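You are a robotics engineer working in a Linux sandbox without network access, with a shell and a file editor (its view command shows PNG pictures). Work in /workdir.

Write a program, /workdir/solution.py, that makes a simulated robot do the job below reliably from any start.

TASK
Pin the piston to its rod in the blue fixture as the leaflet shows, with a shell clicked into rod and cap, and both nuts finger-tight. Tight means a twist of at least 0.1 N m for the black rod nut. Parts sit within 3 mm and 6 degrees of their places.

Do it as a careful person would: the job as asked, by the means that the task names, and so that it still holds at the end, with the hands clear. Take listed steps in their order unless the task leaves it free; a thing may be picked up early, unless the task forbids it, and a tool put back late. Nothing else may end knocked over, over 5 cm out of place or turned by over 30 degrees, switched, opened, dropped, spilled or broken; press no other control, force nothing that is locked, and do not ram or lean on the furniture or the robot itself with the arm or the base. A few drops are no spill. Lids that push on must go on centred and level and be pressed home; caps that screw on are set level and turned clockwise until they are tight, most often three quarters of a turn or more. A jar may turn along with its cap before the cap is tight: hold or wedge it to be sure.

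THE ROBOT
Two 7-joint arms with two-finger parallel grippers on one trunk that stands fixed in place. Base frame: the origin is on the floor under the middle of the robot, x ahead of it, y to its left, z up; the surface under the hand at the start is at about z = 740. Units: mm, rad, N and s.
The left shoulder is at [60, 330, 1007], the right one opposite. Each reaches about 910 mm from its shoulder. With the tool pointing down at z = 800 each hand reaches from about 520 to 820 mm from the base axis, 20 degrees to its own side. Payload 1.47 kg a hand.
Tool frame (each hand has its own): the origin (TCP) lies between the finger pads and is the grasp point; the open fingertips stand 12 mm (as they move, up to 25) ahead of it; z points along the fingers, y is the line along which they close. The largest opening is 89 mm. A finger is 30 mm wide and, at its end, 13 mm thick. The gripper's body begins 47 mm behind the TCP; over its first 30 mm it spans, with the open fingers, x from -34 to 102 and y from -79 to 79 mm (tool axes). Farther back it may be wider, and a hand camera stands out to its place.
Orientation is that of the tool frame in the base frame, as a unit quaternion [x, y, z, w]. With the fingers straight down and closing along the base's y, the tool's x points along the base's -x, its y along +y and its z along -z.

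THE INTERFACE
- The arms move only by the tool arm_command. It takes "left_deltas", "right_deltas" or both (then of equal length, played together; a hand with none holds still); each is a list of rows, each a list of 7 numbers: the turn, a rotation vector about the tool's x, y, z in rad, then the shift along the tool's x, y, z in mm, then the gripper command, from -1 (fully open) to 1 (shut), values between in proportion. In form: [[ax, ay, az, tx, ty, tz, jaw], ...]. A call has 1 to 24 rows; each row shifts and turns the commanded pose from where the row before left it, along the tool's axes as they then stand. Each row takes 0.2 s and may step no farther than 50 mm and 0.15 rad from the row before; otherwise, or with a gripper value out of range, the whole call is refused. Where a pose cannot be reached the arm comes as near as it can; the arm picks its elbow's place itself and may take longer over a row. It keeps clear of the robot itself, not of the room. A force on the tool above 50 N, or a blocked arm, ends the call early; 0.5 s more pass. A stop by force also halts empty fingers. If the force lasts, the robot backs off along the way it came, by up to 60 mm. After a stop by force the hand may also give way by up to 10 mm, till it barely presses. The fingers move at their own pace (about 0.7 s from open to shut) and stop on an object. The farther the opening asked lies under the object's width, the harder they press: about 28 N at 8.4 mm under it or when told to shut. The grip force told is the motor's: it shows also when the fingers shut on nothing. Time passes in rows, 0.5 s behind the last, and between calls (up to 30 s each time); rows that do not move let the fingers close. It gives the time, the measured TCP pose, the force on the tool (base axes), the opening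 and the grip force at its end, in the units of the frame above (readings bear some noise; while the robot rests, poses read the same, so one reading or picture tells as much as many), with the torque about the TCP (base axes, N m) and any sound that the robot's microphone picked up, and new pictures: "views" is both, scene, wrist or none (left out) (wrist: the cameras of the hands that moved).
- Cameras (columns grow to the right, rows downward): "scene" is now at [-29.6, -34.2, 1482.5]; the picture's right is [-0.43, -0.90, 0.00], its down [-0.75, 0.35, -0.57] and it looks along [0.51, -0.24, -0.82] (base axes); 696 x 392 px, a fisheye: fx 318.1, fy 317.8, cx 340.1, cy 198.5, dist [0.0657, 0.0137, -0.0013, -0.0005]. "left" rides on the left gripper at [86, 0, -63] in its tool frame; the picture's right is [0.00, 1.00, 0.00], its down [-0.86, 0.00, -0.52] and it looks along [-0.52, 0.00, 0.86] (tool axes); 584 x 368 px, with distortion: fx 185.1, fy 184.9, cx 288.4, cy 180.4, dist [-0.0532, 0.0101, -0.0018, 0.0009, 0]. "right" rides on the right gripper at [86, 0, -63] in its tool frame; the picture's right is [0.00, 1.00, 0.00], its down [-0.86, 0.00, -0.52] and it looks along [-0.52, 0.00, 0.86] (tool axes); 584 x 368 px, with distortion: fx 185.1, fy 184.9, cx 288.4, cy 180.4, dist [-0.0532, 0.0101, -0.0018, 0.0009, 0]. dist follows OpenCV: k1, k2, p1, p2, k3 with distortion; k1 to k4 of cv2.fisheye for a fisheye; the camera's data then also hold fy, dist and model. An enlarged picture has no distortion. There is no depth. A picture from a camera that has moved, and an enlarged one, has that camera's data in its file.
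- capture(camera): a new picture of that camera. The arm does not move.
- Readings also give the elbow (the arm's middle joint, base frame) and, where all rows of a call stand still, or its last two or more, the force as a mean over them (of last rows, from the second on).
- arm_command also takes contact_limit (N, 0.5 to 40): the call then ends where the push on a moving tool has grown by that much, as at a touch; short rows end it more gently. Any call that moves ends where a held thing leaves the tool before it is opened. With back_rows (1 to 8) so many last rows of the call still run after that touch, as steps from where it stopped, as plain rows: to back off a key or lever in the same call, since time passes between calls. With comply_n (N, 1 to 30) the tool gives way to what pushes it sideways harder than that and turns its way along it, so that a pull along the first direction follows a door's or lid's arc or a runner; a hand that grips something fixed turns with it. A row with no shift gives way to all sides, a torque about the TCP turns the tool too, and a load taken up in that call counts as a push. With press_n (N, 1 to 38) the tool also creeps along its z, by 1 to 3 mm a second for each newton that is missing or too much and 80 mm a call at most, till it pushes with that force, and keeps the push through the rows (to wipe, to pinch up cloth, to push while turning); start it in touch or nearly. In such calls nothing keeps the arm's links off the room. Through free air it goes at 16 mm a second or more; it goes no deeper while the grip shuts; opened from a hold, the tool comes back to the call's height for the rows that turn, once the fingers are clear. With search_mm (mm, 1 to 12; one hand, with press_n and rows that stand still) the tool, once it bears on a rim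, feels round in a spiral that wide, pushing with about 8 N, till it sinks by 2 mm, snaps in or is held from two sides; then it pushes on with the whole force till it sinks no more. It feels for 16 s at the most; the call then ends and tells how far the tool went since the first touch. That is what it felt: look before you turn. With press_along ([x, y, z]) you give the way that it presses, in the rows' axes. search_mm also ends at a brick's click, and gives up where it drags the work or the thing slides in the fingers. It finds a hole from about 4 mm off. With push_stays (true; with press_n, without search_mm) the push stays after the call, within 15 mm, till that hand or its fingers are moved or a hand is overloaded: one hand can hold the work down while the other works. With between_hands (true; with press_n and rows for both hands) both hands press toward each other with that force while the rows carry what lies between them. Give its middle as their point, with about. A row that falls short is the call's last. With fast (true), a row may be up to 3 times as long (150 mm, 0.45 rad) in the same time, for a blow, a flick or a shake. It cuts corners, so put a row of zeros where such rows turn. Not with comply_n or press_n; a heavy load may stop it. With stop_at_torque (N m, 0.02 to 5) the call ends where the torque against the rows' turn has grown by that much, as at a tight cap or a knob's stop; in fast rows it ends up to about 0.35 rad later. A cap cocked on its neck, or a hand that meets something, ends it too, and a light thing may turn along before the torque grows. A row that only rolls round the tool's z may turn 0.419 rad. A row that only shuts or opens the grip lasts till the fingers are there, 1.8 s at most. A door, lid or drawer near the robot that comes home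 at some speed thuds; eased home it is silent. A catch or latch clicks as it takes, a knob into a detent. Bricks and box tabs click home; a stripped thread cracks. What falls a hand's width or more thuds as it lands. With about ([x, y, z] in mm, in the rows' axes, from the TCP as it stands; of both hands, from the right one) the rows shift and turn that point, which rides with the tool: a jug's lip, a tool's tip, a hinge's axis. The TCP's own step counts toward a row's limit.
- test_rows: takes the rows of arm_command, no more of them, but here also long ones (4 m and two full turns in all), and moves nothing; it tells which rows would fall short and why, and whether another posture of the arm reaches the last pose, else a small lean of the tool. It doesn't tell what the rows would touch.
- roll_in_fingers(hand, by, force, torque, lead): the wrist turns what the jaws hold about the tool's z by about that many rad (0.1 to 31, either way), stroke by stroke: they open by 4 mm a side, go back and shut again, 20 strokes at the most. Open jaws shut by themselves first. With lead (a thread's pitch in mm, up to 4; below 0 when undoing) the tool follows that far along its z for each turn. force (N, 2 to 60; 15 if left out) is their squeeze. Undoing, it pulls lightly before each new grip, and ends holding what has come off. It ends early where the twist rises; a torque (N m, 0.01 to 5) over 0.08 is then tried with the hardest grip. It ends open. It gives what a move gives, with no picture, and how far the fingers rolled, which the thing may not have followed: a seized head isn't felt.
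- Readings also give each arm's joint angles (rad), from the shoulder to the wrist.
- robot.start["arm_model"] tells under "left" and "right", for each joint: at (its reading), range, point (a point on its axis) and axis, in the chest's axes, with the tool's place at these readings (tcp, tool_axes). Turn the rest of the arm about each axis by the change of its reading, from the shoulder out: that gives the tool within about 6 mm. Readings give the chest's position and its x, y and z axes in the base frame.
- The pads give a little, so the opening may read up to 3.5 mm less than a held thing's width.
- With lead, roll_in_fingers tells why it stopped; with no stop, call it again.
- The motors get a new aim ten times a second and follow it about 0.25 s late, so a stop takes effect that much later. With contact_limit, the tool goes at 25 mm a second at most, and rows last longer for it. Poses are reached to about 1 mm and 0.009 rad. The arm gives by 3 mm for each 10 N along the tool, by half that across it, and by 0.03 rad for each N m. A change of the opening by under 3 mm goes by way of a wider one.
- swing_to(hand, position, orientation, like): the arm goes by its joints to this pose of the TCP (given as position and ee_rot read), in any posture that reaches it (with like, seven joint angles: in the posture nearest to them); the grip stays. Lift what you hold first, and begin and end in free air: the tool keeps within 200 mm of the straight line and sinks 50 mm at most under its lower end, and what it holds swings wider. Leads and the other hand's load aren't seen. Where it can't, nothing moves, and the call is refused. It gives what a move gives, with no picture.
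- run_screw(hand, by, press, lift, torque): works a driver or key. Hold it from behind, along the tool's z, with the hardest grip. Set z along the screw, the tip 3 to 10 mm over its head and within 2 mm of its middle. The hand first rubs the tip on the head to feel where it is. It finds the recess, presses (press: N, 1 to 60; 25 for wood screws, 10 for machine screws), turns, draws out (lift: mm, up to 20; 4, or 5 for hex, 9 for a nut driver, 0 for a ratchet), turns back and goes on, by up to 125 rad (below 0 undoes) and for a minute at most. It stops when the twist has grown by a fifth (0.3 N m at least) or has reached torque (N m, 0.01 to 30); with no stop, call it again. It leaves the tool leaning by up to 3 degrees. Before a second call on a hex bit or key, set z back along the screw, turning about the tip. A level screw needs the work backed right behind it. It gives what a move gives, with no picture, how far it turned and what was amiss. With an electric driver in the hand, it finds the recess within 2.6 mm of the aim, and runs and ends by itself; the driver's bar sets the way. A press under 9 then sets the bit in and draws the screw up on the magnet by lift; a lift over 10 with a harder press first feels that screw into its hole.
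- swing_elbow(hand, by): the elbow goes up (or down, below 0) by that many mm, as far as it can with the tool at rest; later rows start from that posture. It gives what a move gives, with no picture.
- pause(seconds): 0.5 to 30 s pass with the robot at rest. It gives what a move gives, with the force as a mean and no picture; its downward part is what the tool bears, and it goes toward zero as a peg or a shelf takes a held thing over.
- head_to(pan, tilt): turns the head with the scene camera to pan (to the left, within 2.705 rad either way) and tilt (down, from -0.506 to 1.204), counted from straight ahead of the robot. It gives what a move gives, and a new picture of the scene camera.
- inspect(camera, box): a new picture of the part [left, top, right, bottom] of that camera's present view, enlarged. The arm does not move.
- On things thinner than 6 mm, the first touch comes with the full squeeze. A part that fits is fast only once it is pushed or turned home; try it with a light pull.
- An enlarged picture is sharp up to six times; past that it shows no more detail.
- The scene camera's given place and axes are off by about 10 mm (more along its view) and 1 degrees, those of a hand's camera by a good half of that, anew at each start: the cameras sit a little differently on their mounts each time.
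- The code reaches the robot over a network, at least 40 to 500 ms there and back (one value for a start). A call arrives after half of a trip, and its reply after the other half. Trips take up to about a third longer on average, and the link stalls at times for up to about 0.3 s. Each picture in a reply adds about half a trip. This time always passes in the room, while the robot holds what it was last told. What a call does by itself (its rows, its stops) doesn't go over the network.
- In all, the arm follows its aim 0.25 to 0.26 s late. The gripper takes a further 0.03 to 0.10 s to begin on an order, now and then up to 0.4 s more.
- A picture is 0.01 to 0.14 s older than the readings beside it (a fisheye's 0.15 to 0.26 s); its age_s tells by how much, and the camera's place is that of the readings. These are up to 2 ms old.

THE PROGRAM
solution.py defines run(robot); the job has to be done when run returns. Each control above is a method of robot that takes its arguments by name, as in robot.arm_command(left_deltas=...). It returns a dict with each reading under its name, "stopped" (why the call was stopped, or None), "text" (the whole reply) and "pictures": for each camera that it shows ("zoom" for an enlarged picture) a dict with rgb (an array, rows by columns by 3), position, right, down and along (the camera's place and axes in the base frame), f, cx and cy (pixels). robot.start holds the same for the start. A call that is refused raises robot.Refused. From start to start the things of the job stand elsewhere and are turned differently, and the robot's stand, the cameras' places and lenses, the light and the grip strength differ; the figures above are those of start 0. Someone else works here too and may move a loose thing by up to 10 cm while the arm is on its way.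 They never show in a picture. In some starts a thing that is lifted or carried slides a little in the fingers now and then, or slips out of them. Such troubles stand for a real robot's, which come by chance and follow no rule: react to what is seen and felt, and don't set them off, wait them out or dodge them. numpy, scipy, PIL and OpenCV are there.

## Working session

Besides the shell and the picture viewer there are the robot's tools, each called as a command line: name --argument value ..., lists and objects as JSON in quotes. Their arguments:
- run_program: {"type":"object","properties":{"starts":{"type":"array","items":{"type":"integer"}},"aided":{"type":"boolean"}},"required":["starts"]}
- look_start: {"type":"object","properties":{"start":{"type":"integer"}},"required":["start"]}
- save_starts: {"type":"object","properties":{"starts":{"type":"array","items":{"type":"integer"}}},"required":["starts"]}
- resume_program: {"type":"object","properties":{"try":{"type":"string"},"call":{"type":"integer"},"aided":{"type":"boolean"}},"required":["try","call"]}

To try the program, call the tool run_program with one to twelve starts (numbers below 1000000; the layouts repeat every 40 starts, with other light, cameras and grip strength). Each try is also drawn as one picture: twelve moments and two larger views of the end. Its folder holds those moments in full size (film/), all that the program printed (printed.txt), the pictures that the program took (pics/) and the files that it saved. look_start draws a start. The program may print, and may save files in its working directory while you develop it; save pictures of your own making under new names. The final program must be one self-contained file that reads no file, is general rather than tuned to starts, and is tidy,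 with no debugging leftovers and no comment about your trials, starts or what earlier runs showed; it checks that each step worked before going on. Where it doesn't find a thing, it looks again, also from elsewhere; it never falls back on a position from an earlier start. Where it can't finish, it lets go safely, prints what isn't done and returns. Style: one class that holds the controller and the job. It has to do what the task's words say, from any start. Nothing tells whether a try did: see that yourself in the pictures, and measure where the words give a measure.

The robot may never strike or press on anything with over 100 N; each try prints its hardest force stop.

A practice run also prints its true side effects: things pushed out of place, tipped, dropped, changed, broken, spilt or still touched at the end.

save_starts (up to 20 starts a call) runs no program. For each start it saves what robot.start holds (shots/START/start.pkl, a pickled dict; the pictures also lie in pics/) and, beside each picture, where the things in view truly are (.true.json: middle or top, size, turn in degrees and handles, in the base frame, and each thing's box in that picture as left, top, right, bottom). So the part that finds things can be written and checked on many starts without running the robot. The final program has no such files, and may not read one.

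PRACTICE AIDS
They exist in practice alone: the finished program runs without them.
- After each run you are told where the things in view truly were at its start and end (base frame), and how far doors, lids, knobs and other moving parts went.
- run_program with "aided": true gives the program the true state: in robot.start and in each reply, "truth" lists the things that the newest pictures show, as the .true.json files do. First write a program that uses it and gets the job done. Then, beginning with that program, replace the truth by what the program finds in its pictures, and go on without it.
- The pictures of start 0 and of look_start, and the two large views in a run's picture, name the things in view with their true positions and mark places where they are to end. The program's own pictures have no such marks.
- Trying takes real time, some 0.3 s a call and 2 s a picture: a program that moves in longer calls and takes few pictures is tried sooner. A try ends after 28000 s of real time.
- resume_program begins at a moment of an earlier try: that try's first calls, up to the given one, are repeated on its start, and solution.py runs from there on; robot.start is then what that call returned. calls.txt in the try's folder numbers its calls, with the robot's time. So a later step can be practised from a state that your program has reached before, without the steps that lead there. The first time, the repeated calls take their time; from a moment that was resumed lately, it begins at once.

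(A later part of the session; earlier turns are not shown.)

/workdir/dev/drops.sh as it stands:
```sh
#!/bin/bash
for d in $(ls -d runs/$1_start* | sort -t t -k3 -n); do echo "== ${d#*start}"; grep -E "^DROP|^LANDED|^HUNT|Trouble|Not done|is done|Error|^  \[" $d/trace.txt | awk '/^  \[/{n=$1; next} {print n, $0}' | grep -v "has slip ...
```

run_program --starts '[3,6,10,11,14,16,17,18,20,22,27,33]' --aided true

```text
start 3: the program ran to its end; ended at 886 s after 639 calls; force stops 0; side effects: none; picture: runs/033_start3/film.png
truly, at the start (base frame, mm): piston middle [457.0, -323.0, 765.0], turned 52.0 degrees; connecting rod middle [572.0, -133.0, 750.0], turned -118.0 degrees; piston pin middle [460.0, -422.0, 767.0], turned -90.0 degrees; rod cap middle [441.0, -211.0, 754.0], turned -98.0 degrees; bearing shell middle [380.0, -156.0, 750.0], turned -108.0 degrees; bearing shell middle [381.0, -273.0, 750.0], turned -95.0 degrees; black rod nut middle [330.0, -258.0, 745.0], turned -8.0 degrees; black rod nut middle [371.0, -393.0, 745.0], turned 122.0 degrees; air line plug middle [350.0, -22.0, 746.0], turned 90.0 degrees; air line plug middle [390.0, -22.0, 746.0], turned 90.0 degrees; air line plug middle [430.0, -22.0, 746.0], turned 90.0 degrees; air line plug middle [470.0, -22.0, 746.0], turned 90.0 degrees; air line plug middle [510.0, -22.0, 746.0], turned 90.0 degrees
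truly, at the end (base frame, mm): piston middle [600.0, -322.0, 769.0], turned 90.0 degrees; connecting rod middle [600.0, -322.0, 847.0], turned -90.0 degrees; piston pin middle [601.0, -322.0, 771.0], turned 90.0 degrees; rod cap middle [600.0, -323.0, 908.0], turned 91.0 degrees; bearing shell middle [600.0, -322.0, 883.0], turned -89.0 degrees; bearing shell middle [600.0, -323.0, 904.0], turned 91.0 degrees; black rod nut middle [330.0, -258.0, 745.0], turned -8.0 degrees; black rod nut middle [600.0, -290.0, 934.0], turned 150.0 degrees; valve bridge middle [465.0, 480.0, 748.0], turned -86.0 degrees; valve bridge middle [465.0, 530.0, 748.0], turned -94.0 degrees; piston and rod leaflet middle [828.0, -312.0, 953.0], turned -90.0 degrees; black valve spring middle [435.0, 612.0, 761.0], turned 60.0 degrees; rocker shaft middle [615.0, 460.0, 753.0], turned -90.0 degrees; air line plug middle [470.0, -22.0, 746.0], turned 90.0 degrees; air line plug middle [430.0, -22.0, 746.0], turned 90.0 degrees; air line plug middle [510.0, -22.0, 746.0], turned 90.0 degrees
gave up lambda6

start 6: the program ran to its end; ended at 1475 s after 866 calls; force stops 0; side effects: none; picture: runs/033_start6/film.png
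truly, at the start (base frame, mm): piston middle [554.0, -239.0, 765.0], turned 45.0 degrees; connecting rod middle [677.0, -97.0, 750.0], turned -72.0 degrees; piston pin middle [510.0, -371.0, 767.0], turned -90.0 degrees; rod cap middle [496.0, -64.0, 754.0], turned -117.0 degrees; bearing shell middle [497.0, -146.0, 750.0], turned -115.0 degrees; bearing shell middle [415.0, -302.0, 750.0], turned -58.0 degrees; black rod nut middle [440.0, -361.0, 745.0], turned 125.0 degrees; black rod nut middle [427.0, -434.0, 745.0], turned 50.0 degrees; air line plug middle [400.0, 28.0, 746.0], turned 90.0 degrees; air line plug middle [440.0, 28.0, 746.0], turned 90.0 degrees; air line plug middle [480.0, 28.0, 746.0], turned 90.0 degrees; air line plug middle [520.0, 28.0, 746.0], turned 90.0 degrees; air line plug middle [560.0, 28.0, 746.0], turned 90.0 degrees
truly, at the end (base frame, mm): piston middle [650.0, -271.0, 769.0], turned 90.0 degrees; connecting rod middle [650.0, -272.0, 847.0], turned -91.0 degrees; piston pin middle [651.0, -272.0, 772.0], turned -90.0 degrees; rod cap middle [650.0, -272.0, 908.0], turned 89.0 degrees; bearing shell middle [650.0, -272.0, 904.0], turned 89.0 degrees; bearing shell middle [650.0, -272.0, 883.0], turned -91.0 degrees; black rod nut middle [650.0, -304.0, 934.0], turned 89.0 degrees; black rod nut middle [651.0, -240.0, 926.0], turned 9.0 degrees; piston and rod leaflet middle [885.0, -260.0, 953.0], turned -89.0 degrees; valve bridge middle [515.0, 530.0, 748.0], turned -86.0 degrees; valve bridge middle [515.0, 580.0, 748.0], turned -94.0 degrees; air line plug middle [520.0, 28.0, 746.0], turned 90.0 degrees; air line plug middle [480.0, 28.0, 746.0], turned 90.0 degrees; air line plug middle [560.0, 28.0, 746.0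], turned 90.0 degrees; air line plug middle [440.0, 28.0, 746.0], turned 90.0 degrees
gave up lambda7

start 10: the program ran to its end; ended at 2068 s after 1140 calls; force stops 0; side effects: none; picture: runs/033_start10/film.png
truly, at the start (base frame, mm): piston middle [527.0, -210.0, 765.0], turned 86.0 degrees; connecting rod middle [727.0, -109.0, 750.0], turned -88.0 degrees; piston pin middle [560.0, -372.0, 767.0], turned -90.0 degrees; rod cap middle [519.0, -113.0, 754.0], turned -73.0 degrees; bearing shell middle [450.0, -109.0, 750.0], turned -89.0 degrees; bearing shell middle [478.0, -299.0, 750.0], turned -70.0 degrees; black rod nut middle [497.0, -373.0, 745.0], turned 146.0 degrees; black rod nut middle [670.0, -361.0, 745.0], turned 89.0 degrees; air line plug middle [450.0, 28.0, 746.0], turned 90.0 degrees; air line plug middle [490.0, 28.0, 746.0], turned 90.0 degrees; air line plug middle [530.0, 28.0, 746.0], turned 90.0 degrees; air line plug middle [570.0, 28.0, 746.0], turned 90.0 degrees; air line plug middle [610.0, 28.0, 746.0], turned 90.0 degrees
truly, at the end (base frame, mm): piston middle [700.0, -271.0, 769.0], turned 90.0 degrees; connecting rod middle [700.0, -271.0, 847.0], turned 89.0 degrees; piston pin middle [701.0, -271.0, 771.0], turned 90.0 degrees; rod cap middle [700.0, -271.0, 908.0], turned -91.0 degrees; bearing shell middle [700.0, -271.0, 883.0], turned -91.0 degrees; bearing shell middle [700.0, -271.0, 904.0], turned -91.0 degrees; black rod nut middle [701.0, -239.0, 926.0], turned 134.0 degrees; black rod nut middle [636.0, -301.0, 746.0], turned 177.0 degrees; piston and rod leaflet middle [929.0, -242.0, 953.0], turned -91.0 degrees; valve bridge middle [565.0, 530.0, 748.0], turned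 -86.0 degrees; air line plug middle [570.0, 28.0, 746.0], turned 90.0 degrees; air line plug middle [530.0, 28.0, 746.0], turned 90.0 degrees; air line plug middle [610.0, 28.0, 746.0], turned 90.0 degrees; air line plug middle [490.0, 28.0, 746.0], turned 90.0 degrees; valve bridge middle [565.0, 580.0, 748.0], turned -94.0 degrees
gave up lambda7

start 11: the program ran to its end; ended at 1192 s after 709 calls; force stops 0; side effects: none; picture: runs/033_start11/film.png
truly, at the start (base frame, mm): piston middle [477.0, -362.0, 765.0], turned 173.0 degrees; connecting rod middle [628.0, -206.0, 750.0], turned -90.0 degrees; piston pin middle [510.0, -472.0, 767.0], turned -90.0 degrees; rod cap middle [629.0, -110.0, 754.0], turned -38.0 degrees; bearing shell middle [379.0, -208.0, 750.0], turned -88.0 degrees; bearing shell middle [414.0, -211.0, 750.0], turned -85.0 degrees; black rod nut middle [647.0, -497.0, 745.0], turned -83.0 degrees; black rod nut middle [440.0, -259.0, 745.0], turned -97.0 degrees; air line plug middle [400.0, -72.0, 746.0], turned 90.0 degrees; air line plug middle [440.0, -72.0, 746.0], turned 90.0 degrees; air line plug middle [480.0, -72.0, 746.0], turned 90.0 degrees; air line plug middle [520.0, -72.0, 746.0], turned 90.0 degrees; air line plug middle [560.0, -72.0, 746.0], turned 90.0 degrees
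truly, at the end (base frame, mm): piston middle [650.0, -372.0, 769.0], turned -91.0 degrees; connecting rod middle [650.0, -372.0, 847.0], turned -91.0 degrees; piston pin middle [651.0, -372.0, 771.0], turned -91.0 degrees; rod cap middle [649.0, -372.0, 908.0], turned 89.0 degrees; bearing shell middle [650.0, -372.0, 883.0], turned -91.0 degrees; bearing shell middle [649.0, -372.0, 904.0], turned 89.0 degrees; black rod nut middle [649.0, -404.0, 926.0], turned 8.0 degrees; black rod nut middle [650.0, -340.0, 926.0], turned -112.0 degrees; valve bridge middle [515.0, 430.0, 748.0], turned -86.0 degrees; valve bridge middle [515.0, 480.0, 748.0], turned -94.0 degrees; piston and rod leaflet middle [869.0, -340.0, 953.0], turned -90.0 degrees; black valve spring middle [485.0, 562.0, 761.0], turned 60.0 degrees; black valve spring middle [485.0, 619.0, 761.0], turned 10.0 degrees; air line plug middle [520.0, -72.0, 746.0], turned 90.0 degrees; air line plug middle [480.0, -72.0, 746.0], turned 90.0 degrees; air line plug middle [560.0, -72.0, 746.0], turned 90.0 degrees

start 14: the program ran to its end; ended at 509 s after 350 calls; force stops 0; side effects: none; picture: runs/033_start14/film.png
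truly, at the start (base frame, mm): piston middle [597.0, -605.0, 765.0], turned 80.0 degrees; connecting rod middle [551.0, -266.0, 750.0], turned -67.0 degrees; piston pin middle [460.0, -522.0, 767.0], turned -90.0 degrees; rod cap middle [436.0, -414.0, 754.0], turned 86.0 degrees; bearing shell middle [389.0, -252.0, 750.0], turned -80.0 degrees; bearing shell middle [487.0, -415.0, 750.0], turned -58.0 degrees; black rod nut middle [409.0, -171.0, 745.0], turned -166.0 degrees; black rod nut middle [524.0, -365.0, 745.0], turned 20.0 degrees; air line plug middle [390.0, -122.0, 746.0], turned 90.0 degrees; air line plug middle [350.0, -122.0, 746.0], turned 90.0 degrees; air line plug middle [430.0, -122.0, 746.0], turned 90.0 degrees; air line plug middle [470.0, -122.0, 746.0], turned 90.0 degrees; air line plug middle [510.0, -122.0, 746.0], turned 90.0 degrees
truly, at the end (base frame, mm): piston middle [599.0, -421.0, 769.0], turned 90.0 degrees; connecting rod middle [600.0, -421.0, 847.0], turned -90.0 degrees; piston pin middle [404.0, -574.0, 749.0], turned 48.0 degrees; rod cap middle [436.0, -414.0, 754.0], turned 86.0 degrees; bearing shell middle [389.0, -252.0, 750.0], turned -80.0 degrees; bearing shell middle [370.0, -565.0, 750.0], turned -60.0 degrees; black rod nut middle [409.0, -171.0, 745.0], turned -166.0 degrees; black rod nut middle [524.0, -365.0, 745.0], turned 20.0 degrees; valve bridge middle [465.0, 380.0, 748.0], turned -86.0 degrees; valve bridge middle [465.0, 430.0, 748.0], turned -94.0 degrees; black valve spring middle [435.0, 512.0, 761.0], turned 60.0 degrees; black valve spring middle [435.0, 569.0, 761.0], turned 10.0 degrees; piston and rod leaflet middle [827.0, -404.0, 953.0], turned -88.0 degrees; black valve spring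 middle [435.0, 626.0, 761.0], turned -40.0 degrees; rocker shaft middle [615.0, 360.0, 753.0], turned -90.0 degrees; air line plug middle [470.0, -122.0, 746.0], turned 90.0 degrees
gave up seat_pin2

start 16: the program ran to its end; ended at 2218 s after 1240 calls; force stops 0; side effects: none; picture: runs/033_start16/film.png
truly, at the start (base frame, mm): piston middle [315.0, -410.0, 765.0], turned -108.0 degrees; connecting rod middle [520.0, -93.0, 750.0], turned -69.0 degrees; piston pin middle [410.0, -371.0, 767.0], turned -90.0 degrees; rod cap middle [411.0, -258.0, 754.0], turned -124.0 degrees; bearing shell middle [378.0, -69.0, 750.0], turned -101.0 degrees; bearing shell middle [298.0, -306.0, 750.0], turned -118.0 degrees; black rod nut middle [488.0, -413.0, 745.0], turned 66.0 degrees; black rod nut middle [316.0, -191.0, 745.0], turned 128.0 degrees; air line plug middle [380.0, 28.0, 746.0], turned 90.0 degrees; air line plug middle [420.0, 28.0, 746.0], turned 90.0 degrees; air line plug middle [340.0, 28.0, 746.0], turned 90.0 degrees; air line plug middle [460.0, 28.0, 746.0], turned 90.0 degrees; air line plug middle [300.0, 28.0, 746.0], turned 90.0 degrees
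truly, at the end (base frame, mm): piston middle [550.0, -272.0, 769.0], turned 90.0 degrees; connecting rod middle [550.0, -272.0, 847.0], turned 89.0 degrees; piston pin middle [551.0, -272.0, 771.0], turned 90.0 degrees; rod cap middle [551.0, -272.0, 908.0], turned 89.0 degrees; bearing shell middle [550.0, -272.0, 883.0], turned -91.0 degrees; bearing shell middle [551.0, -272.0, 904.0], turned 89.0 degrees; black rod nut middle [550.0, -304.0, 926.0], turned 54.0 degrees; black rod nut middle [551.0, -240.0, 926.0], turned -160.0 degrees; valve bridge middle [415.0, 530.0, 748.0], turned -86.0 degrees; piston and rod leaflet middle [774.0, -245.0, 953.0], turned -92.0 degrees; valve bridge middle [415.0, 580.0, 748.0], turned -94.0 degrees; rocker shaft middle [565.0, 510.0, 753.0], turned -90.0 degrees; air line plug middle [420.0, 28.0, 746.0], turned 90.0 degrees; air line plug middle [380.0, 28.0, 746.0], turned 90.0 degrees; air line plug middle [460.0, 28.0, 746.0], turned 90.0 degrees; black valve spring middle [385.0, 662.0, 761.0], turned 60.0 degrees

start 17: the program ran to its end; ended at 1548 s after 895 calls; force stops 0; side effects: none; picture: runs/033_start17/film.png
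truly, at the start (base frame, mm): piston middle [512.0, -259.0, 765.0], turned -168.0 degrees; connecting rod middle [594.0, -97.0, 750.0], turned -88.0 degrees; piston pin middle [510.0, -371.0, 767.0], turned -90.0 degrees; rod cap middle [412.0, -269.0, 754.0], turned -109.0 degrees; bearing shell middle [424.0, -107.0, 750.0], turned -70.0 degrees; bearing shell middle [432.0, -169.0, 750.0], turned -81.0 degrees; black rod nut middle [699.0, -384.0, 745.0], turned 110.0 degrees; black rod nut middle [547.0, -417.0, 745.0], turned 151.0 degrees; air line plug middle [400.0, 28.0, 746.0], turned 90.0 degrees; air line plug middle [440.0, 28.0, 746.0], turned 90.0 degrees; air line plug middle [480.0, 28.0, 746.0], turned 90.0 degrees; air line plug middle [520.0, 28.0, 746.0], turned 90.0 degrees; air line plug middle [560.0, 28.0, 746.0], turned 90.0 degrees
truly, at the end (base frame, mm): piston middle [650.0, -271.0, 769.0], turned -89.0 degrees; connecting rod middle [650.0, -271.0, 847.0], turned -91.0 degrees; piston pin middle [651.0, -271.0, 771.0], turned 90.0 degrees; rod cap middle [650.0, -272.0, 908.0], turned -91.0 degrees; bearing shell middle [650.0, -272.0, 904.0], turned -91.0 degrees; bearing shell middle [650.0, -271.0, 883.0], turned -90.0 degrees; black rod nut middle [650.0, -303.0, 934.0], turned 158.0 degrees; black rod nut middle [651.0, -239.0, 926.0], turned 131.0 degrees; piston and rod leaflet middle [880.0, -270.0, 953.0], turned -90.0 degrees; valve bridge middle [515.0, 530.0, 748.0], turned -86.0 degrees; valve bridge middle [515.0, 580.0, 748.0], turned -94.0 degrees; air line plug middle [520.0, 28.0, 746.0], turned 90.0 degrees; air line plug middle [480.0, 28.0, 746.0], turned 90.0 degrees; air line plug middle [560.0, 28.0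, 746.0], turned 90.0 degrees; air line plug middle [440.0, 28.0, 746.0], turned 90.0 degrees
gave up lambda7

start 18: the program ran to its end; ended at 1398 s after 833 calls; force stops 0; side effects: none; picture: runs/033_start18/film.png
truly, at the start (base frame, mm): piston middle [512.0, -283.0, 765.0], turned 159.0 degrees; connecting rod middle [651.0, -114.0, 750.0], turned -75.0 degrees; piston pin middle [510.0, -372.0, 767.0], turned -90.0 degrees; rod cap middle [654.0, -388.0, 754.0], turned 29.0 degrees; bearing shell middle [470.0, -162.0, 750.0], turned -106.0 degrees; bearing shell middle [397.0, -99.0, 750.0], turned -74.0 degrees; black rod nut middle [569.0, -211.0, 745.0], turned -1.0 degrees; black rod nut middle [630.0, -8.0, 745.0], turned 98.0 degrees; air line plug middle [480.0, 28.0, 746.0], turned 90.0 degrees; air line plug middle [440.0, 28.0, 746.0], turned 90.0 degrees; air line plug middle [520.0, 28.0, 746.0], turned 90.0 degrees; air line plug middle [400.0, 28.0, 746.0], turned 90.0 degrees; air line plug middle [560.0, 28.0, 746.0], turned 90.0 degrees
truly, at the end (base frame, mm): piston middle [650.0, -271.0, 769.0], turned -90.0 degrees; connecting rod middle [650.0, -271.0, 847.0], turned -91.0 degrees; piston pin middle [650.0, -271.0, 771.0], turned 89.0 degrees; rod cap middle [650.0, -271.0, 908.0], turned -91.0 degrees; bearing shell middle [650.0, -271.0, 904.0], turned 89.0 degrees; bearing shell middle [650.0, -271.0, 883.0], turned -90.0 degrees; black rod nut middle [650.0, -303.0, 926.0], turned -170.0 degrees; black rod nut middle [651.0, -239.0, 926.0], turned 67.0 degrees; piston and rod leaflet middle [884.0, -267.0, 953.0], turned -91.0 degrees; valve bridge middle [515.0, 530.0, 748.0], turned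 -86.0 degrees; valve bridge middle [515.0, 580.0, 748.0], turned -94.0 degrees; air line plug middle [520.0, 28.0, 746.0], turned 90.0 degrees; air line plug middle [480.0, 28.0, 746.0], turned 90.0 degrees; air line plug middle [560.0, 28.0, 746.0], turned 90.0 degrees; air line plug middle [440.0, 28.0, 746.0], turned 90.0 degrees

start 20: the program ran to its end; ended at 1113 s after 678 calls; force stops 0; side effects: none; picture: runs/033_start20/film.png
truly, at the start (base frame, mm): piston middle [507.0, -236.0, 765.0], turned -75.0 degrees; connecting rod middle [677.0, -77.0, 750.0], turned -107.0 degrees; piston pin middle [510.0, -372.0, 767.0], turned -90.0 degrees; rod cap middle [455.0, -103.0, 754.0], turned -109.0 degrees; bearing shell middle [391.0, -45.0, 750.0], turned -72.0 degrees; bearing shell middle [416.0, -193.0, 750.0], turned -58.0 degrees; black rod nut middle [665.0, 20.0, 745.0], turned -175.0 degrees; black rod nut middle [715.0, -197.0, 745.0], turned 82.0 degrees; air line plug middle [480.0, 28.0, 746.0], turned 90.0 degrees; air line plug middle [440.0, 28.0, 746.0], turned 90.0 degrees; air line plug middle [520.0, 28.0, 746.0], turned 90.0 degrees; air line plug middle [400.0, 28.0, 746.0], turned 90.0 degrees; air line plug middle [560.0, 28.0, 746.0], turned 90.0 degrees
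truly, at the end (base frame, mm): piston middle [650.0, -271.0, 769.0], turned -90.0 degrees; connecting rod middle [650.0, -272.0, 847.0], turned -91.0 degrees; piston pin middle [651.0, -272.0, 772.0], turned 90.0 degrees; rod cap middle [650.0, -272.0, 908.0], turned 89.0 degrees; bearing shell middle [650.0, -272.0, 904.0], turned 90.0 degrees; bearing shell middle [650.0, -272.0, 883.0], turned -91.0 degrees; black rod nut middle [649.0, -304.0, 926.0], turned 128.0 degrees; black rod nut middle [650.0, -240.0, 926.0], turned 9.0 degrees; piston and rod leaflet middle [878.0, -256.0, 953.0], turned -89.0 degrees; valve bridge middle [515.0, 530.0, 748.0], turned -86.0 degrees; valve bridge middle [515.0, 580.0, 748.0], turned -94.0 degrees; air line plug middle [520.0, 28.0, 746.0], turned 90.0 degrees; air line plug middle [480.0, 28.0, 746.0], turned 90.0 degrees; air line plug middle [560.0, 28.0, 746.0], turned 90.0 degrees; air line plug middle [440.0, 28.0, 746.0], turned 90.0 degrees

start 22: the program ran to its end; ended at 1355 s after 839 calls; force stops 0; side effects: none; picture: runs/033_start22/film.png
truly, at the start (base frame, mm): piston middle [438.0, -270.0, 765.0], turned 36.0 degrees; connecting rod middle [504.0, -114.0, 750.0], turned -100.0 degrees; piston pin middle [460.0, -372.0, 767.0], turned -90.0 degrees; rod cap middle [577.0, 2.0, 754.0], turned 35.0 degrees; bearing shell middle [325.0, -164.0, 750.0], turned -90.0 degrees; bearing shell middle [376.0, -157.0, 750.0], turned -80.0 degrees; black rod nut middle [613.0, -197.0, 745.0], turned 112.0 degrees; black rod nut middle [363.0, -393.0, 745.0], turned 144.0 degrees; air line plug middle [390.0, 28.0, 746.0], turned 90.0 degrees; air line plug middle [430.0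, 28.0, 746.0], turned 90.0 degrees; air line plug middle [350.0, 28.0, 746.0], turned 90.0 degrees; air line plug middle [470.0, 28.0, 746.0], turned 90.0 degrees; air line plug middle [510.0, 28.0, 746.0], turned 90.0 degrees
truly, at the end (base frame, mm): piston middle [600.0, -271.0, 769.0], turned 90.0 degrees; connecting rod middle [600.0, -271.0, 847.0], turned 90.0 degrees; piston pin middle [601.0, -271.0, 771.0], turned 90.0 degrees; rod cap middle [601.0, -271.0, 908.0], turned 90.0 degrees; bearing shell middle [601.0, -271.0, 904.0], turned 90.0 degrees; bearing shell middle [600.0, -271.0, 883.0], turned -91.0 degrees; black rod nut middle [613.0, -197.0, 745.0], turned 112.0 degrees; black rod nut middle [600.0, -239.0, 934.0], turned -93.0 degrees; valve bridge middle [465.0, 530.0, 748.0], turned -86.0 degrees; piston and rod leaflet middle [828.0, -257.0, 953.0], turned -92.0 degrees; valve bridge middle [465.0, 580.0, 748.0], turned -94.0 degrees; air line plug middle [470.0, 28.0, 746.0], turned 90.0 degrees; air line plug middle [430.0, 28.0, 746.0], turned 90.0 degrees; air line plug middle [510.0, 28.0, 746.0], turned 90.0 degrees; black valve spring middle [435.0, 662.0, 761.0], turned 60.0 degrees; air line plug middle [390.0, 28.0, 746.0], turned 90.0 degrees
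gave up lambda6

start 27: the program ran to its end; ended at 1042 s after 760 calls; force stops 0; side effects: none; picture: runs/033_start27/film.png
truly, at the start (base frame, mm): piston middle [521.0, -247.0, 765.0], turned -96.0 degrees; connecting rod middle [581.0, -80.0, 750.0], turned -109.0 degrees; piston pin middle [510.0, -371.0, 767.0], turned -90.0 degrees; rod cap middle [715.0, -413.0, 754.0], turned -24.0 degrees; bearing shell middle [421.0, -65.0, 750.0], turned -95.0 degrees; bearing shell middle [381.0, -135.0, 750.0], turned -101.0 degrees; black rod nut middle [441.0, -381.0, 745.0], turned -74.0 degrees; black rod nut middle [543.0, -448.0, 745.0], turned 17.0 degrees; air line plug middle [400.0, 28.0, 746.0], turned 90.0 degrees; air line plug middle [440.0, 28.0, 746.0], turned 90.0 degrees; air line plug middle [480.0, 28.0, 746.0], turned 90.0 degrees; air line plug middle [520.0, 28.0, 746.0], turned 90.0 degrees; air line plug middle [560.0, 28.0, 746.0], turned 90.0 degrees
truly, at the end (base frame, mm): piston middle [650.0, -272.0, 769.0], turned -90.0 degrees; connecting rod middle [650.0, -272.0, 847.0], turned -90.0 degrees; piston pin middle [651.0, -272.0, 771.0], turned -90.0 degrees; rod cap middle [650.0, -272.0, 908.0], turned -90.0 degrees; bearing shell middle [650.0, -272.0, 904.0], turned 88.0 degrees; bearing shell middle [650.0, -272.0, 883.0], turned -90.0 degrees; black rod nut middle [441.0, -381.0, 745.0], turned -74.0 degrees; black rod nut middle [650.0, -240.0, 934.0], turned 29.0 degrees; piston and rod leaflet middle [887.0, -248.0, 953.0], turned -90.0 degrees; valve bridge middle [515.0, 530.0, 748.0], turned -86.0 degrees; valve bridge middle [515.0, 580.0, 748.0], turned -94.0 degrees; air line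 plug middle [520.0, 28.0, 746.0], turned 90.0 degrees; air line plug middle [480.0, 28.0, 746.0], turned 90.0 degrees; air line plug middle [560.0, 28.0, 746.0], turned 90.0 degrees; air line plug middle [440.0, 28.0, 746.0], turned 90.0 degrees
gave up lambda6

start 33: the program ran to its end; ended at 1520 s after 620 calls; force stops 0; side effects: none; picture: runs/033_start33/film.png
truly, at the start (base frame, mm): piston middle [445.0, -322.0, 765.0], turned -98.0 degrees; connecting rod middle [492.0, -164.0, 750.0], turned -86.0 degrees; piston pin middle [460.0, -422.0, 767.0], turned -90.0 degrees; rod cap middle [372.0, -450.0, 754.0], turned -113.0 degrees; bearing shell middle [468.0, -79.0, 750.0], turned -62.0 degrees; bearing shell middle [345.0, -207.0, 750.0], turned -104.0 degrees; black rod nut middle [364.0, -266.0, 745.0], turned 139.0 degrees; black rod nut middle [516.0, -449.0, 745.0], turned -8.0 degrees; air line plug middle [470.0, -22.0, 746.0], turned 90.0 degrees; air line plug middle [430.0, -22.0, 746.0], turned 90.0 degrees; air line plug middle [510.0, -22.0, 746.0], turned 90.0 degrees; air line plug middle [390.0, -22.0, 746.0], turned 90.0 degrees; air line plug middle [350.0, -22.0, 746.0], turned 90.0 degrees; air line chart middle [827.0, 147.0, 953.0], turned -90.0 degrees
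truly, at the end (base frame, mm): piston middle [600.0, -322.0, 769.0], turned -91.0 degrees; connecting rod middle [600.0, -322.0, 847.0], turned -91.0 degrees; piston pin middle [601.0, -322.0, 771.0], turned 89.0 degrees; rod cap middle [599.0, -322.0, 908.0], turned -91.0 degrees; bearing shell middle [599.0, -322.0, 904.0], turned -91.0 degrees; bearing shell middle [600.0, -322.0, 883.0], turned -91.0 degrees; black rod nut middle [600.0, -290.0, 926.0], turned 124.0 degrees; black rod nut middle [599.0, -354.0, 926.0], turned 11.0 degrees; valve bridge middle [465.0, 480.0, 748.0], turned -86.0 degrees; valve bridge middle [465.0, 530.0, 748.0], turned -94.0 degrees; piston and rod leaflet middle [827.0, -306.0, 953.0], turned -90.0 degrees; black valve spring middle [435.0, 612.0, 761.0], turned 60.0 degrees; rocker shaft middle [615.0, 460.0, 753.0], turned -90.0 degrees; air line plug middle [470.0, -22.0, 746.0], turned 90.0 degrees; air line plug middle [430.0, -22.0, 746.0], turned 90.0 degrees; air line plug middle [510.0, -22.0, 746.0], turned 90.0 degrees
```

```bash
cd /workdir; bash dev/drops.sh 033
```

```text
== 3
[136] rod lies badly in the hand.
[351] DROP shell [ -0 -1 174 0 0 -0]
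[362] LANDED shell [([2, -0, 146], -88, 0), ([-218, 49, 11], -95, 0)]
[534] DROP cap [ -0 -0 205 -0 179 -0]
[552] LANDED cap [([1, -1, 169], 91, 180)]
[578] DROP nut [ -0 30 199. 0 -0 0]
[589] LANDED nut [([-269, 64, 6], -8, 0), ([1, 32, 195], 150, 0)]
x8 [589] fingers cannot get at the nut.
[639] NOT DONE
== 6
[101] DROP piston [-88 25 48 0 0 -45]
[118] LANDED piston [([-89, 24, 27], 43, 1)]
[189] DROP rod [ 70 187 21 -117 -18 -117]
[191] a move ended 27 mm short (None).
[212] LANDED rod [([-22, 174, 11], -90, 90)]
[238] DROP rod [ 5 119 158 -9 56 -14]
[252] LANDED rod [([20, 108, 11], -93, 90)]
[374] DROP pin [-195 62 79 38 -38 -105]
[391] LANDED pin [([-162, 72, 10], -59, 90)]
[642] DROP cap [ -66 30 201 -24 -135 -68]
[661] LANDED cap [([-76, -39, 11], 90, 90)]
[857] DROP nut [ -1 -32 198 -0 -0 -0]
[861] LANDED nut []
x8 [861] fingers cannot get at the nut.
[866] NOT DONE
== 10
[101] DROP piston [-143 40 67 8 16 -6]
[115] LANDED piston [([-151, 29, 26], 80, 0)]
[124] piston is not where it should be.
[260] DROP rod [ 0 0 192 -0 -0 0]
[280] LANDED rod [([-69, -54, 36], -56, 111)]
[282] rod is not where it was set.
[320] HUNT rod (array([-70., -53., 35.]), array([128., 40., -88.])) 9s
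[357] piston is not where it was set.
[394] HUNT piston None 43s
[394] piston is not to be seen.
[431] HUNT piston (array([-9., -1., 28.]), array([-2., 2., 25.])) 44s
[455] no clear way leads there.
[735] shell is not where it was set.
[1099] DROP nut [-115 -21 156 0 -0 -13]
[1114] LANDED nut [([2, 32, 187], 134, 0), ([-115, -22, 6], -103, 0)]
[1132] DROP nut [-16 -32 220 0 -0 -0]
[1135] LANDED nut []
x6 [1135] fingers cannot get at the nut.
[1140] NOT DONE
== 11
[80] DROP piston [-157 -5 61 -0 0 -97]
[92] LANDED piston [([-157, -4, 26], 170, 0)]
[428] DROP cap [-116 132 107 60 66 -32]
[441] LANDED cap [([-128, 156, 15], -151, 0)]
[495] DROP cap [ -85 54 138 36 -133 46]
[505] LANDED cap [([-61, 61, 11], 44, 90)]
[568] cap does not sit right.
[646] DROP nut [ -10 -102 127 -0 -0 108]
[656] LANDED nut [([-11, -100, 6], -95, 0), ([1, 31, 187], -111, 0)]
[709] The job is done.
== 14
[125] a move ended 85 mm short (stopped in row 10 (right hand): the arm was blocked (forearm on something outside); the commanded pose is now the measured one).
[134] a move ended 80 mm short (stopped in row 10 (right hand): the arm was blocked (forearm on something outside); the commanded pose is now the measured one).
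[208] DROP rod [-23 91 192 22 41 37]
[219] LANDED rod [([13, 139, 11], -65, 90)]
[290] DROP pin [-140 -93 73 1 0 -179]
[300] LANDED pin [([-197, -153, 10], 48, 90)]
x8 [300] shell cannot be gripped as it must be.
[350] NOT DONE
== 16
[94] piston is not where it should be.
[229] DROP rod [ 11 195 48 -115 -21 -116]
[245] LANDED rod [([-28, 179, 11], -69, 90)]
[289] DROP rod [-39 0 202 0 0 -0 ]
[301] LANDED rod [([-156, 12, 19], 94, 99)]
[303] rod is not where it was set.
[337] rod is not where it should be.
[380] rod lies badly in the hand.
[383] DROP rod [-24 171 223 128 34 -93]
[395] LANDED rod [([19, 197, 11], 119, 90)]
[475] DROP rod [-54 50 201 -11 -0 22]
[515] HUNT rod (array([-127., -2., 23.]), array([ 46., -69., 11.])) 10s
[515] LANDED rod [([-125, -2, 25], -53, 83)]
[944] DROP cap [ -1 -0 213 -1 179 -0]
[959] LANDED cap [([1, -1, 169], 91, 180)]
[1001] DROP nut [-104 98 128 -15 10 32]
[1015] LANDED nut [([-61, -142, 6], 66, 0), ([-109, 78, 6], -43, 180)]
[1111] DROP nut [-123 0 26 -0 0 -88]
[1125] LANDED nut [([-61, -142, 6], 66, 0), ([-122, 1, 6], 177, 0)]
[1239] The job is done.
== 17
[165] DROP rod [-38 34 176 23 24 -12]
[212] HUNT rod (array([-23., 78., 31.]), array([86., 15., 80.])) 14s
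[212] LANDED rod [([-24, 77, 32], -136, 79)]
[586] cap is not where it should be.
[735] fingers missed the nut.
[799] nut has slid in the fingers.
[886] DROP nut [ -0 -32 198 -0 0 -0]
[890] LANDED nut []
x8 [890] fingers cannot get at the nut.
[895] NOT DONE
== 18
[105] DROP piston [-137 11 87 29 30 -43]
[120] LANDED piston [([-147, 20, 26], -153, 0)]
[417] DROP shell [-183 104 80 0 -0 164]
[429] LANDED shell [([-183, 106, 11], -105, 0), ([-1, 1, 144], -89, 0)]
[653] DROP nut [-37 117 157 -1 1 -44]
[665] LANDED nut [([-82, 61, 6], -1, 0), ([-37, 117, 6], 163, 0)]
[735] DROP nut [-79 35 157 1 0 89]
[747] LANDED nut [([-75, 28, 9], 103, 102), ([0, 33, 187], 67, 0)]
[833] The job is done.
== 20
[292] DROP shell [ -1 0 176 0 0 0]
[306] LANDED shell [([-260, 226, 11], -72, 0), ([-4, 0, 146], -90, 0)]
[393] DROP cap [-194 169 67 0 0 161]
[411] LANDED cap [([-202, 171, 15], -123, 0)]
[610] DROP nut [-68 197 79 31 1 123]
[623] LANDED nut [([-122, 204, 6], 158, 0), ([0, 32, 187], 9, 0)]
[678] The job is done.
== 22
[154] DROP rod [-42 36 195 8 18 1]
[164] LANDED rod [([8, 95, 11], 96, 90)]
[243] DROP rod [-43 138 82 -26 85 22]
[253] LANDED rod [([-79, 117, 11], 121, 90)]
[282] DROP rod [-56 124 113 -24 88 24 ]
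[295] LANDED rod [([-93, 103, 11], 121, 90)]
[460] DROP shell [-222 114 34 0. -0 10]
[473] LANDED shell [([-274, 108, 11], -90, 0), ([-222, 114, 11], -81, 0)]
[490] DROP shell [ 0 1 187 0 0 0 ]
[504] LANDED shell [([-274, 108, 11], -90, 0), ([1, 1, 146], -91, 0)]
[776] DROP nut [ 0 32 197 0 0 0 ]
[789] LANDED nut [([14, 74, 6], 112, 0), ([1, 33, 195], -93, 0)]
x8 [789] fingers cannot get at the nut.
[839] NOT DONE
== 27
[230] DROP pin [-157 85 83 -70 1 158 ]
[248] LANDED pin [([-127, 78, 9], -105, 90)]
[338] DROP shell [ 0 -2 193 0 0 -0. ]
[352] LANDED shell [([-229, 206, 10], -95, 0), ([-1, -2, 144], -90, 3)]
[387] fingers met something on their way to the cap.
[422] DROP shell [ 2 -126 98 0 0 65 ]
[437] LANDED shell [([3, -124, 21], 159, 0), ([1, -1, 144], -90, 0)]
[554] DROP cap [-193 20 48 -90 52 90]
[569] LANDED cap [([-186, 9, 10], -149, 90)]
[652] DROP nut [-210 -41 59 11 1 44]
[662] LANDED nut [([-209, -110, 5], -74, 0), ([-213, -20, 5], -20, 180)]
[678] DROP nut [-199 -12 74 117 101 -23]
[691] LANDED nut [([-209, -110, 5], -74, 0), ([-188, 10, 5], 48, 0)]
[711] DROP nut [ -0 29 205 0 -0 0 ]
[724] LANDED nut [([-209, -110, 5], -74, 0), ([-0, 31, 195], 29, 0)]
x6 [724] fingers cannot get at the nut.
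[760] NOT DONE
== 33
[134] DROP rod [-53 46 188 5 28 3]
[167] HUNT rod (array([-34., 73., 30.]), array([-23., 80., -59.])) 15s
[167] LANDED rod [([-34, 74, 32], -123, 79)]
[374] fingers missed the shell.
[471] DROP cap [-138 115 96 -69 69 68]
[482] LANDED cap [([-144, 149, 11], 6, 90)]
[620] The job is done.
```

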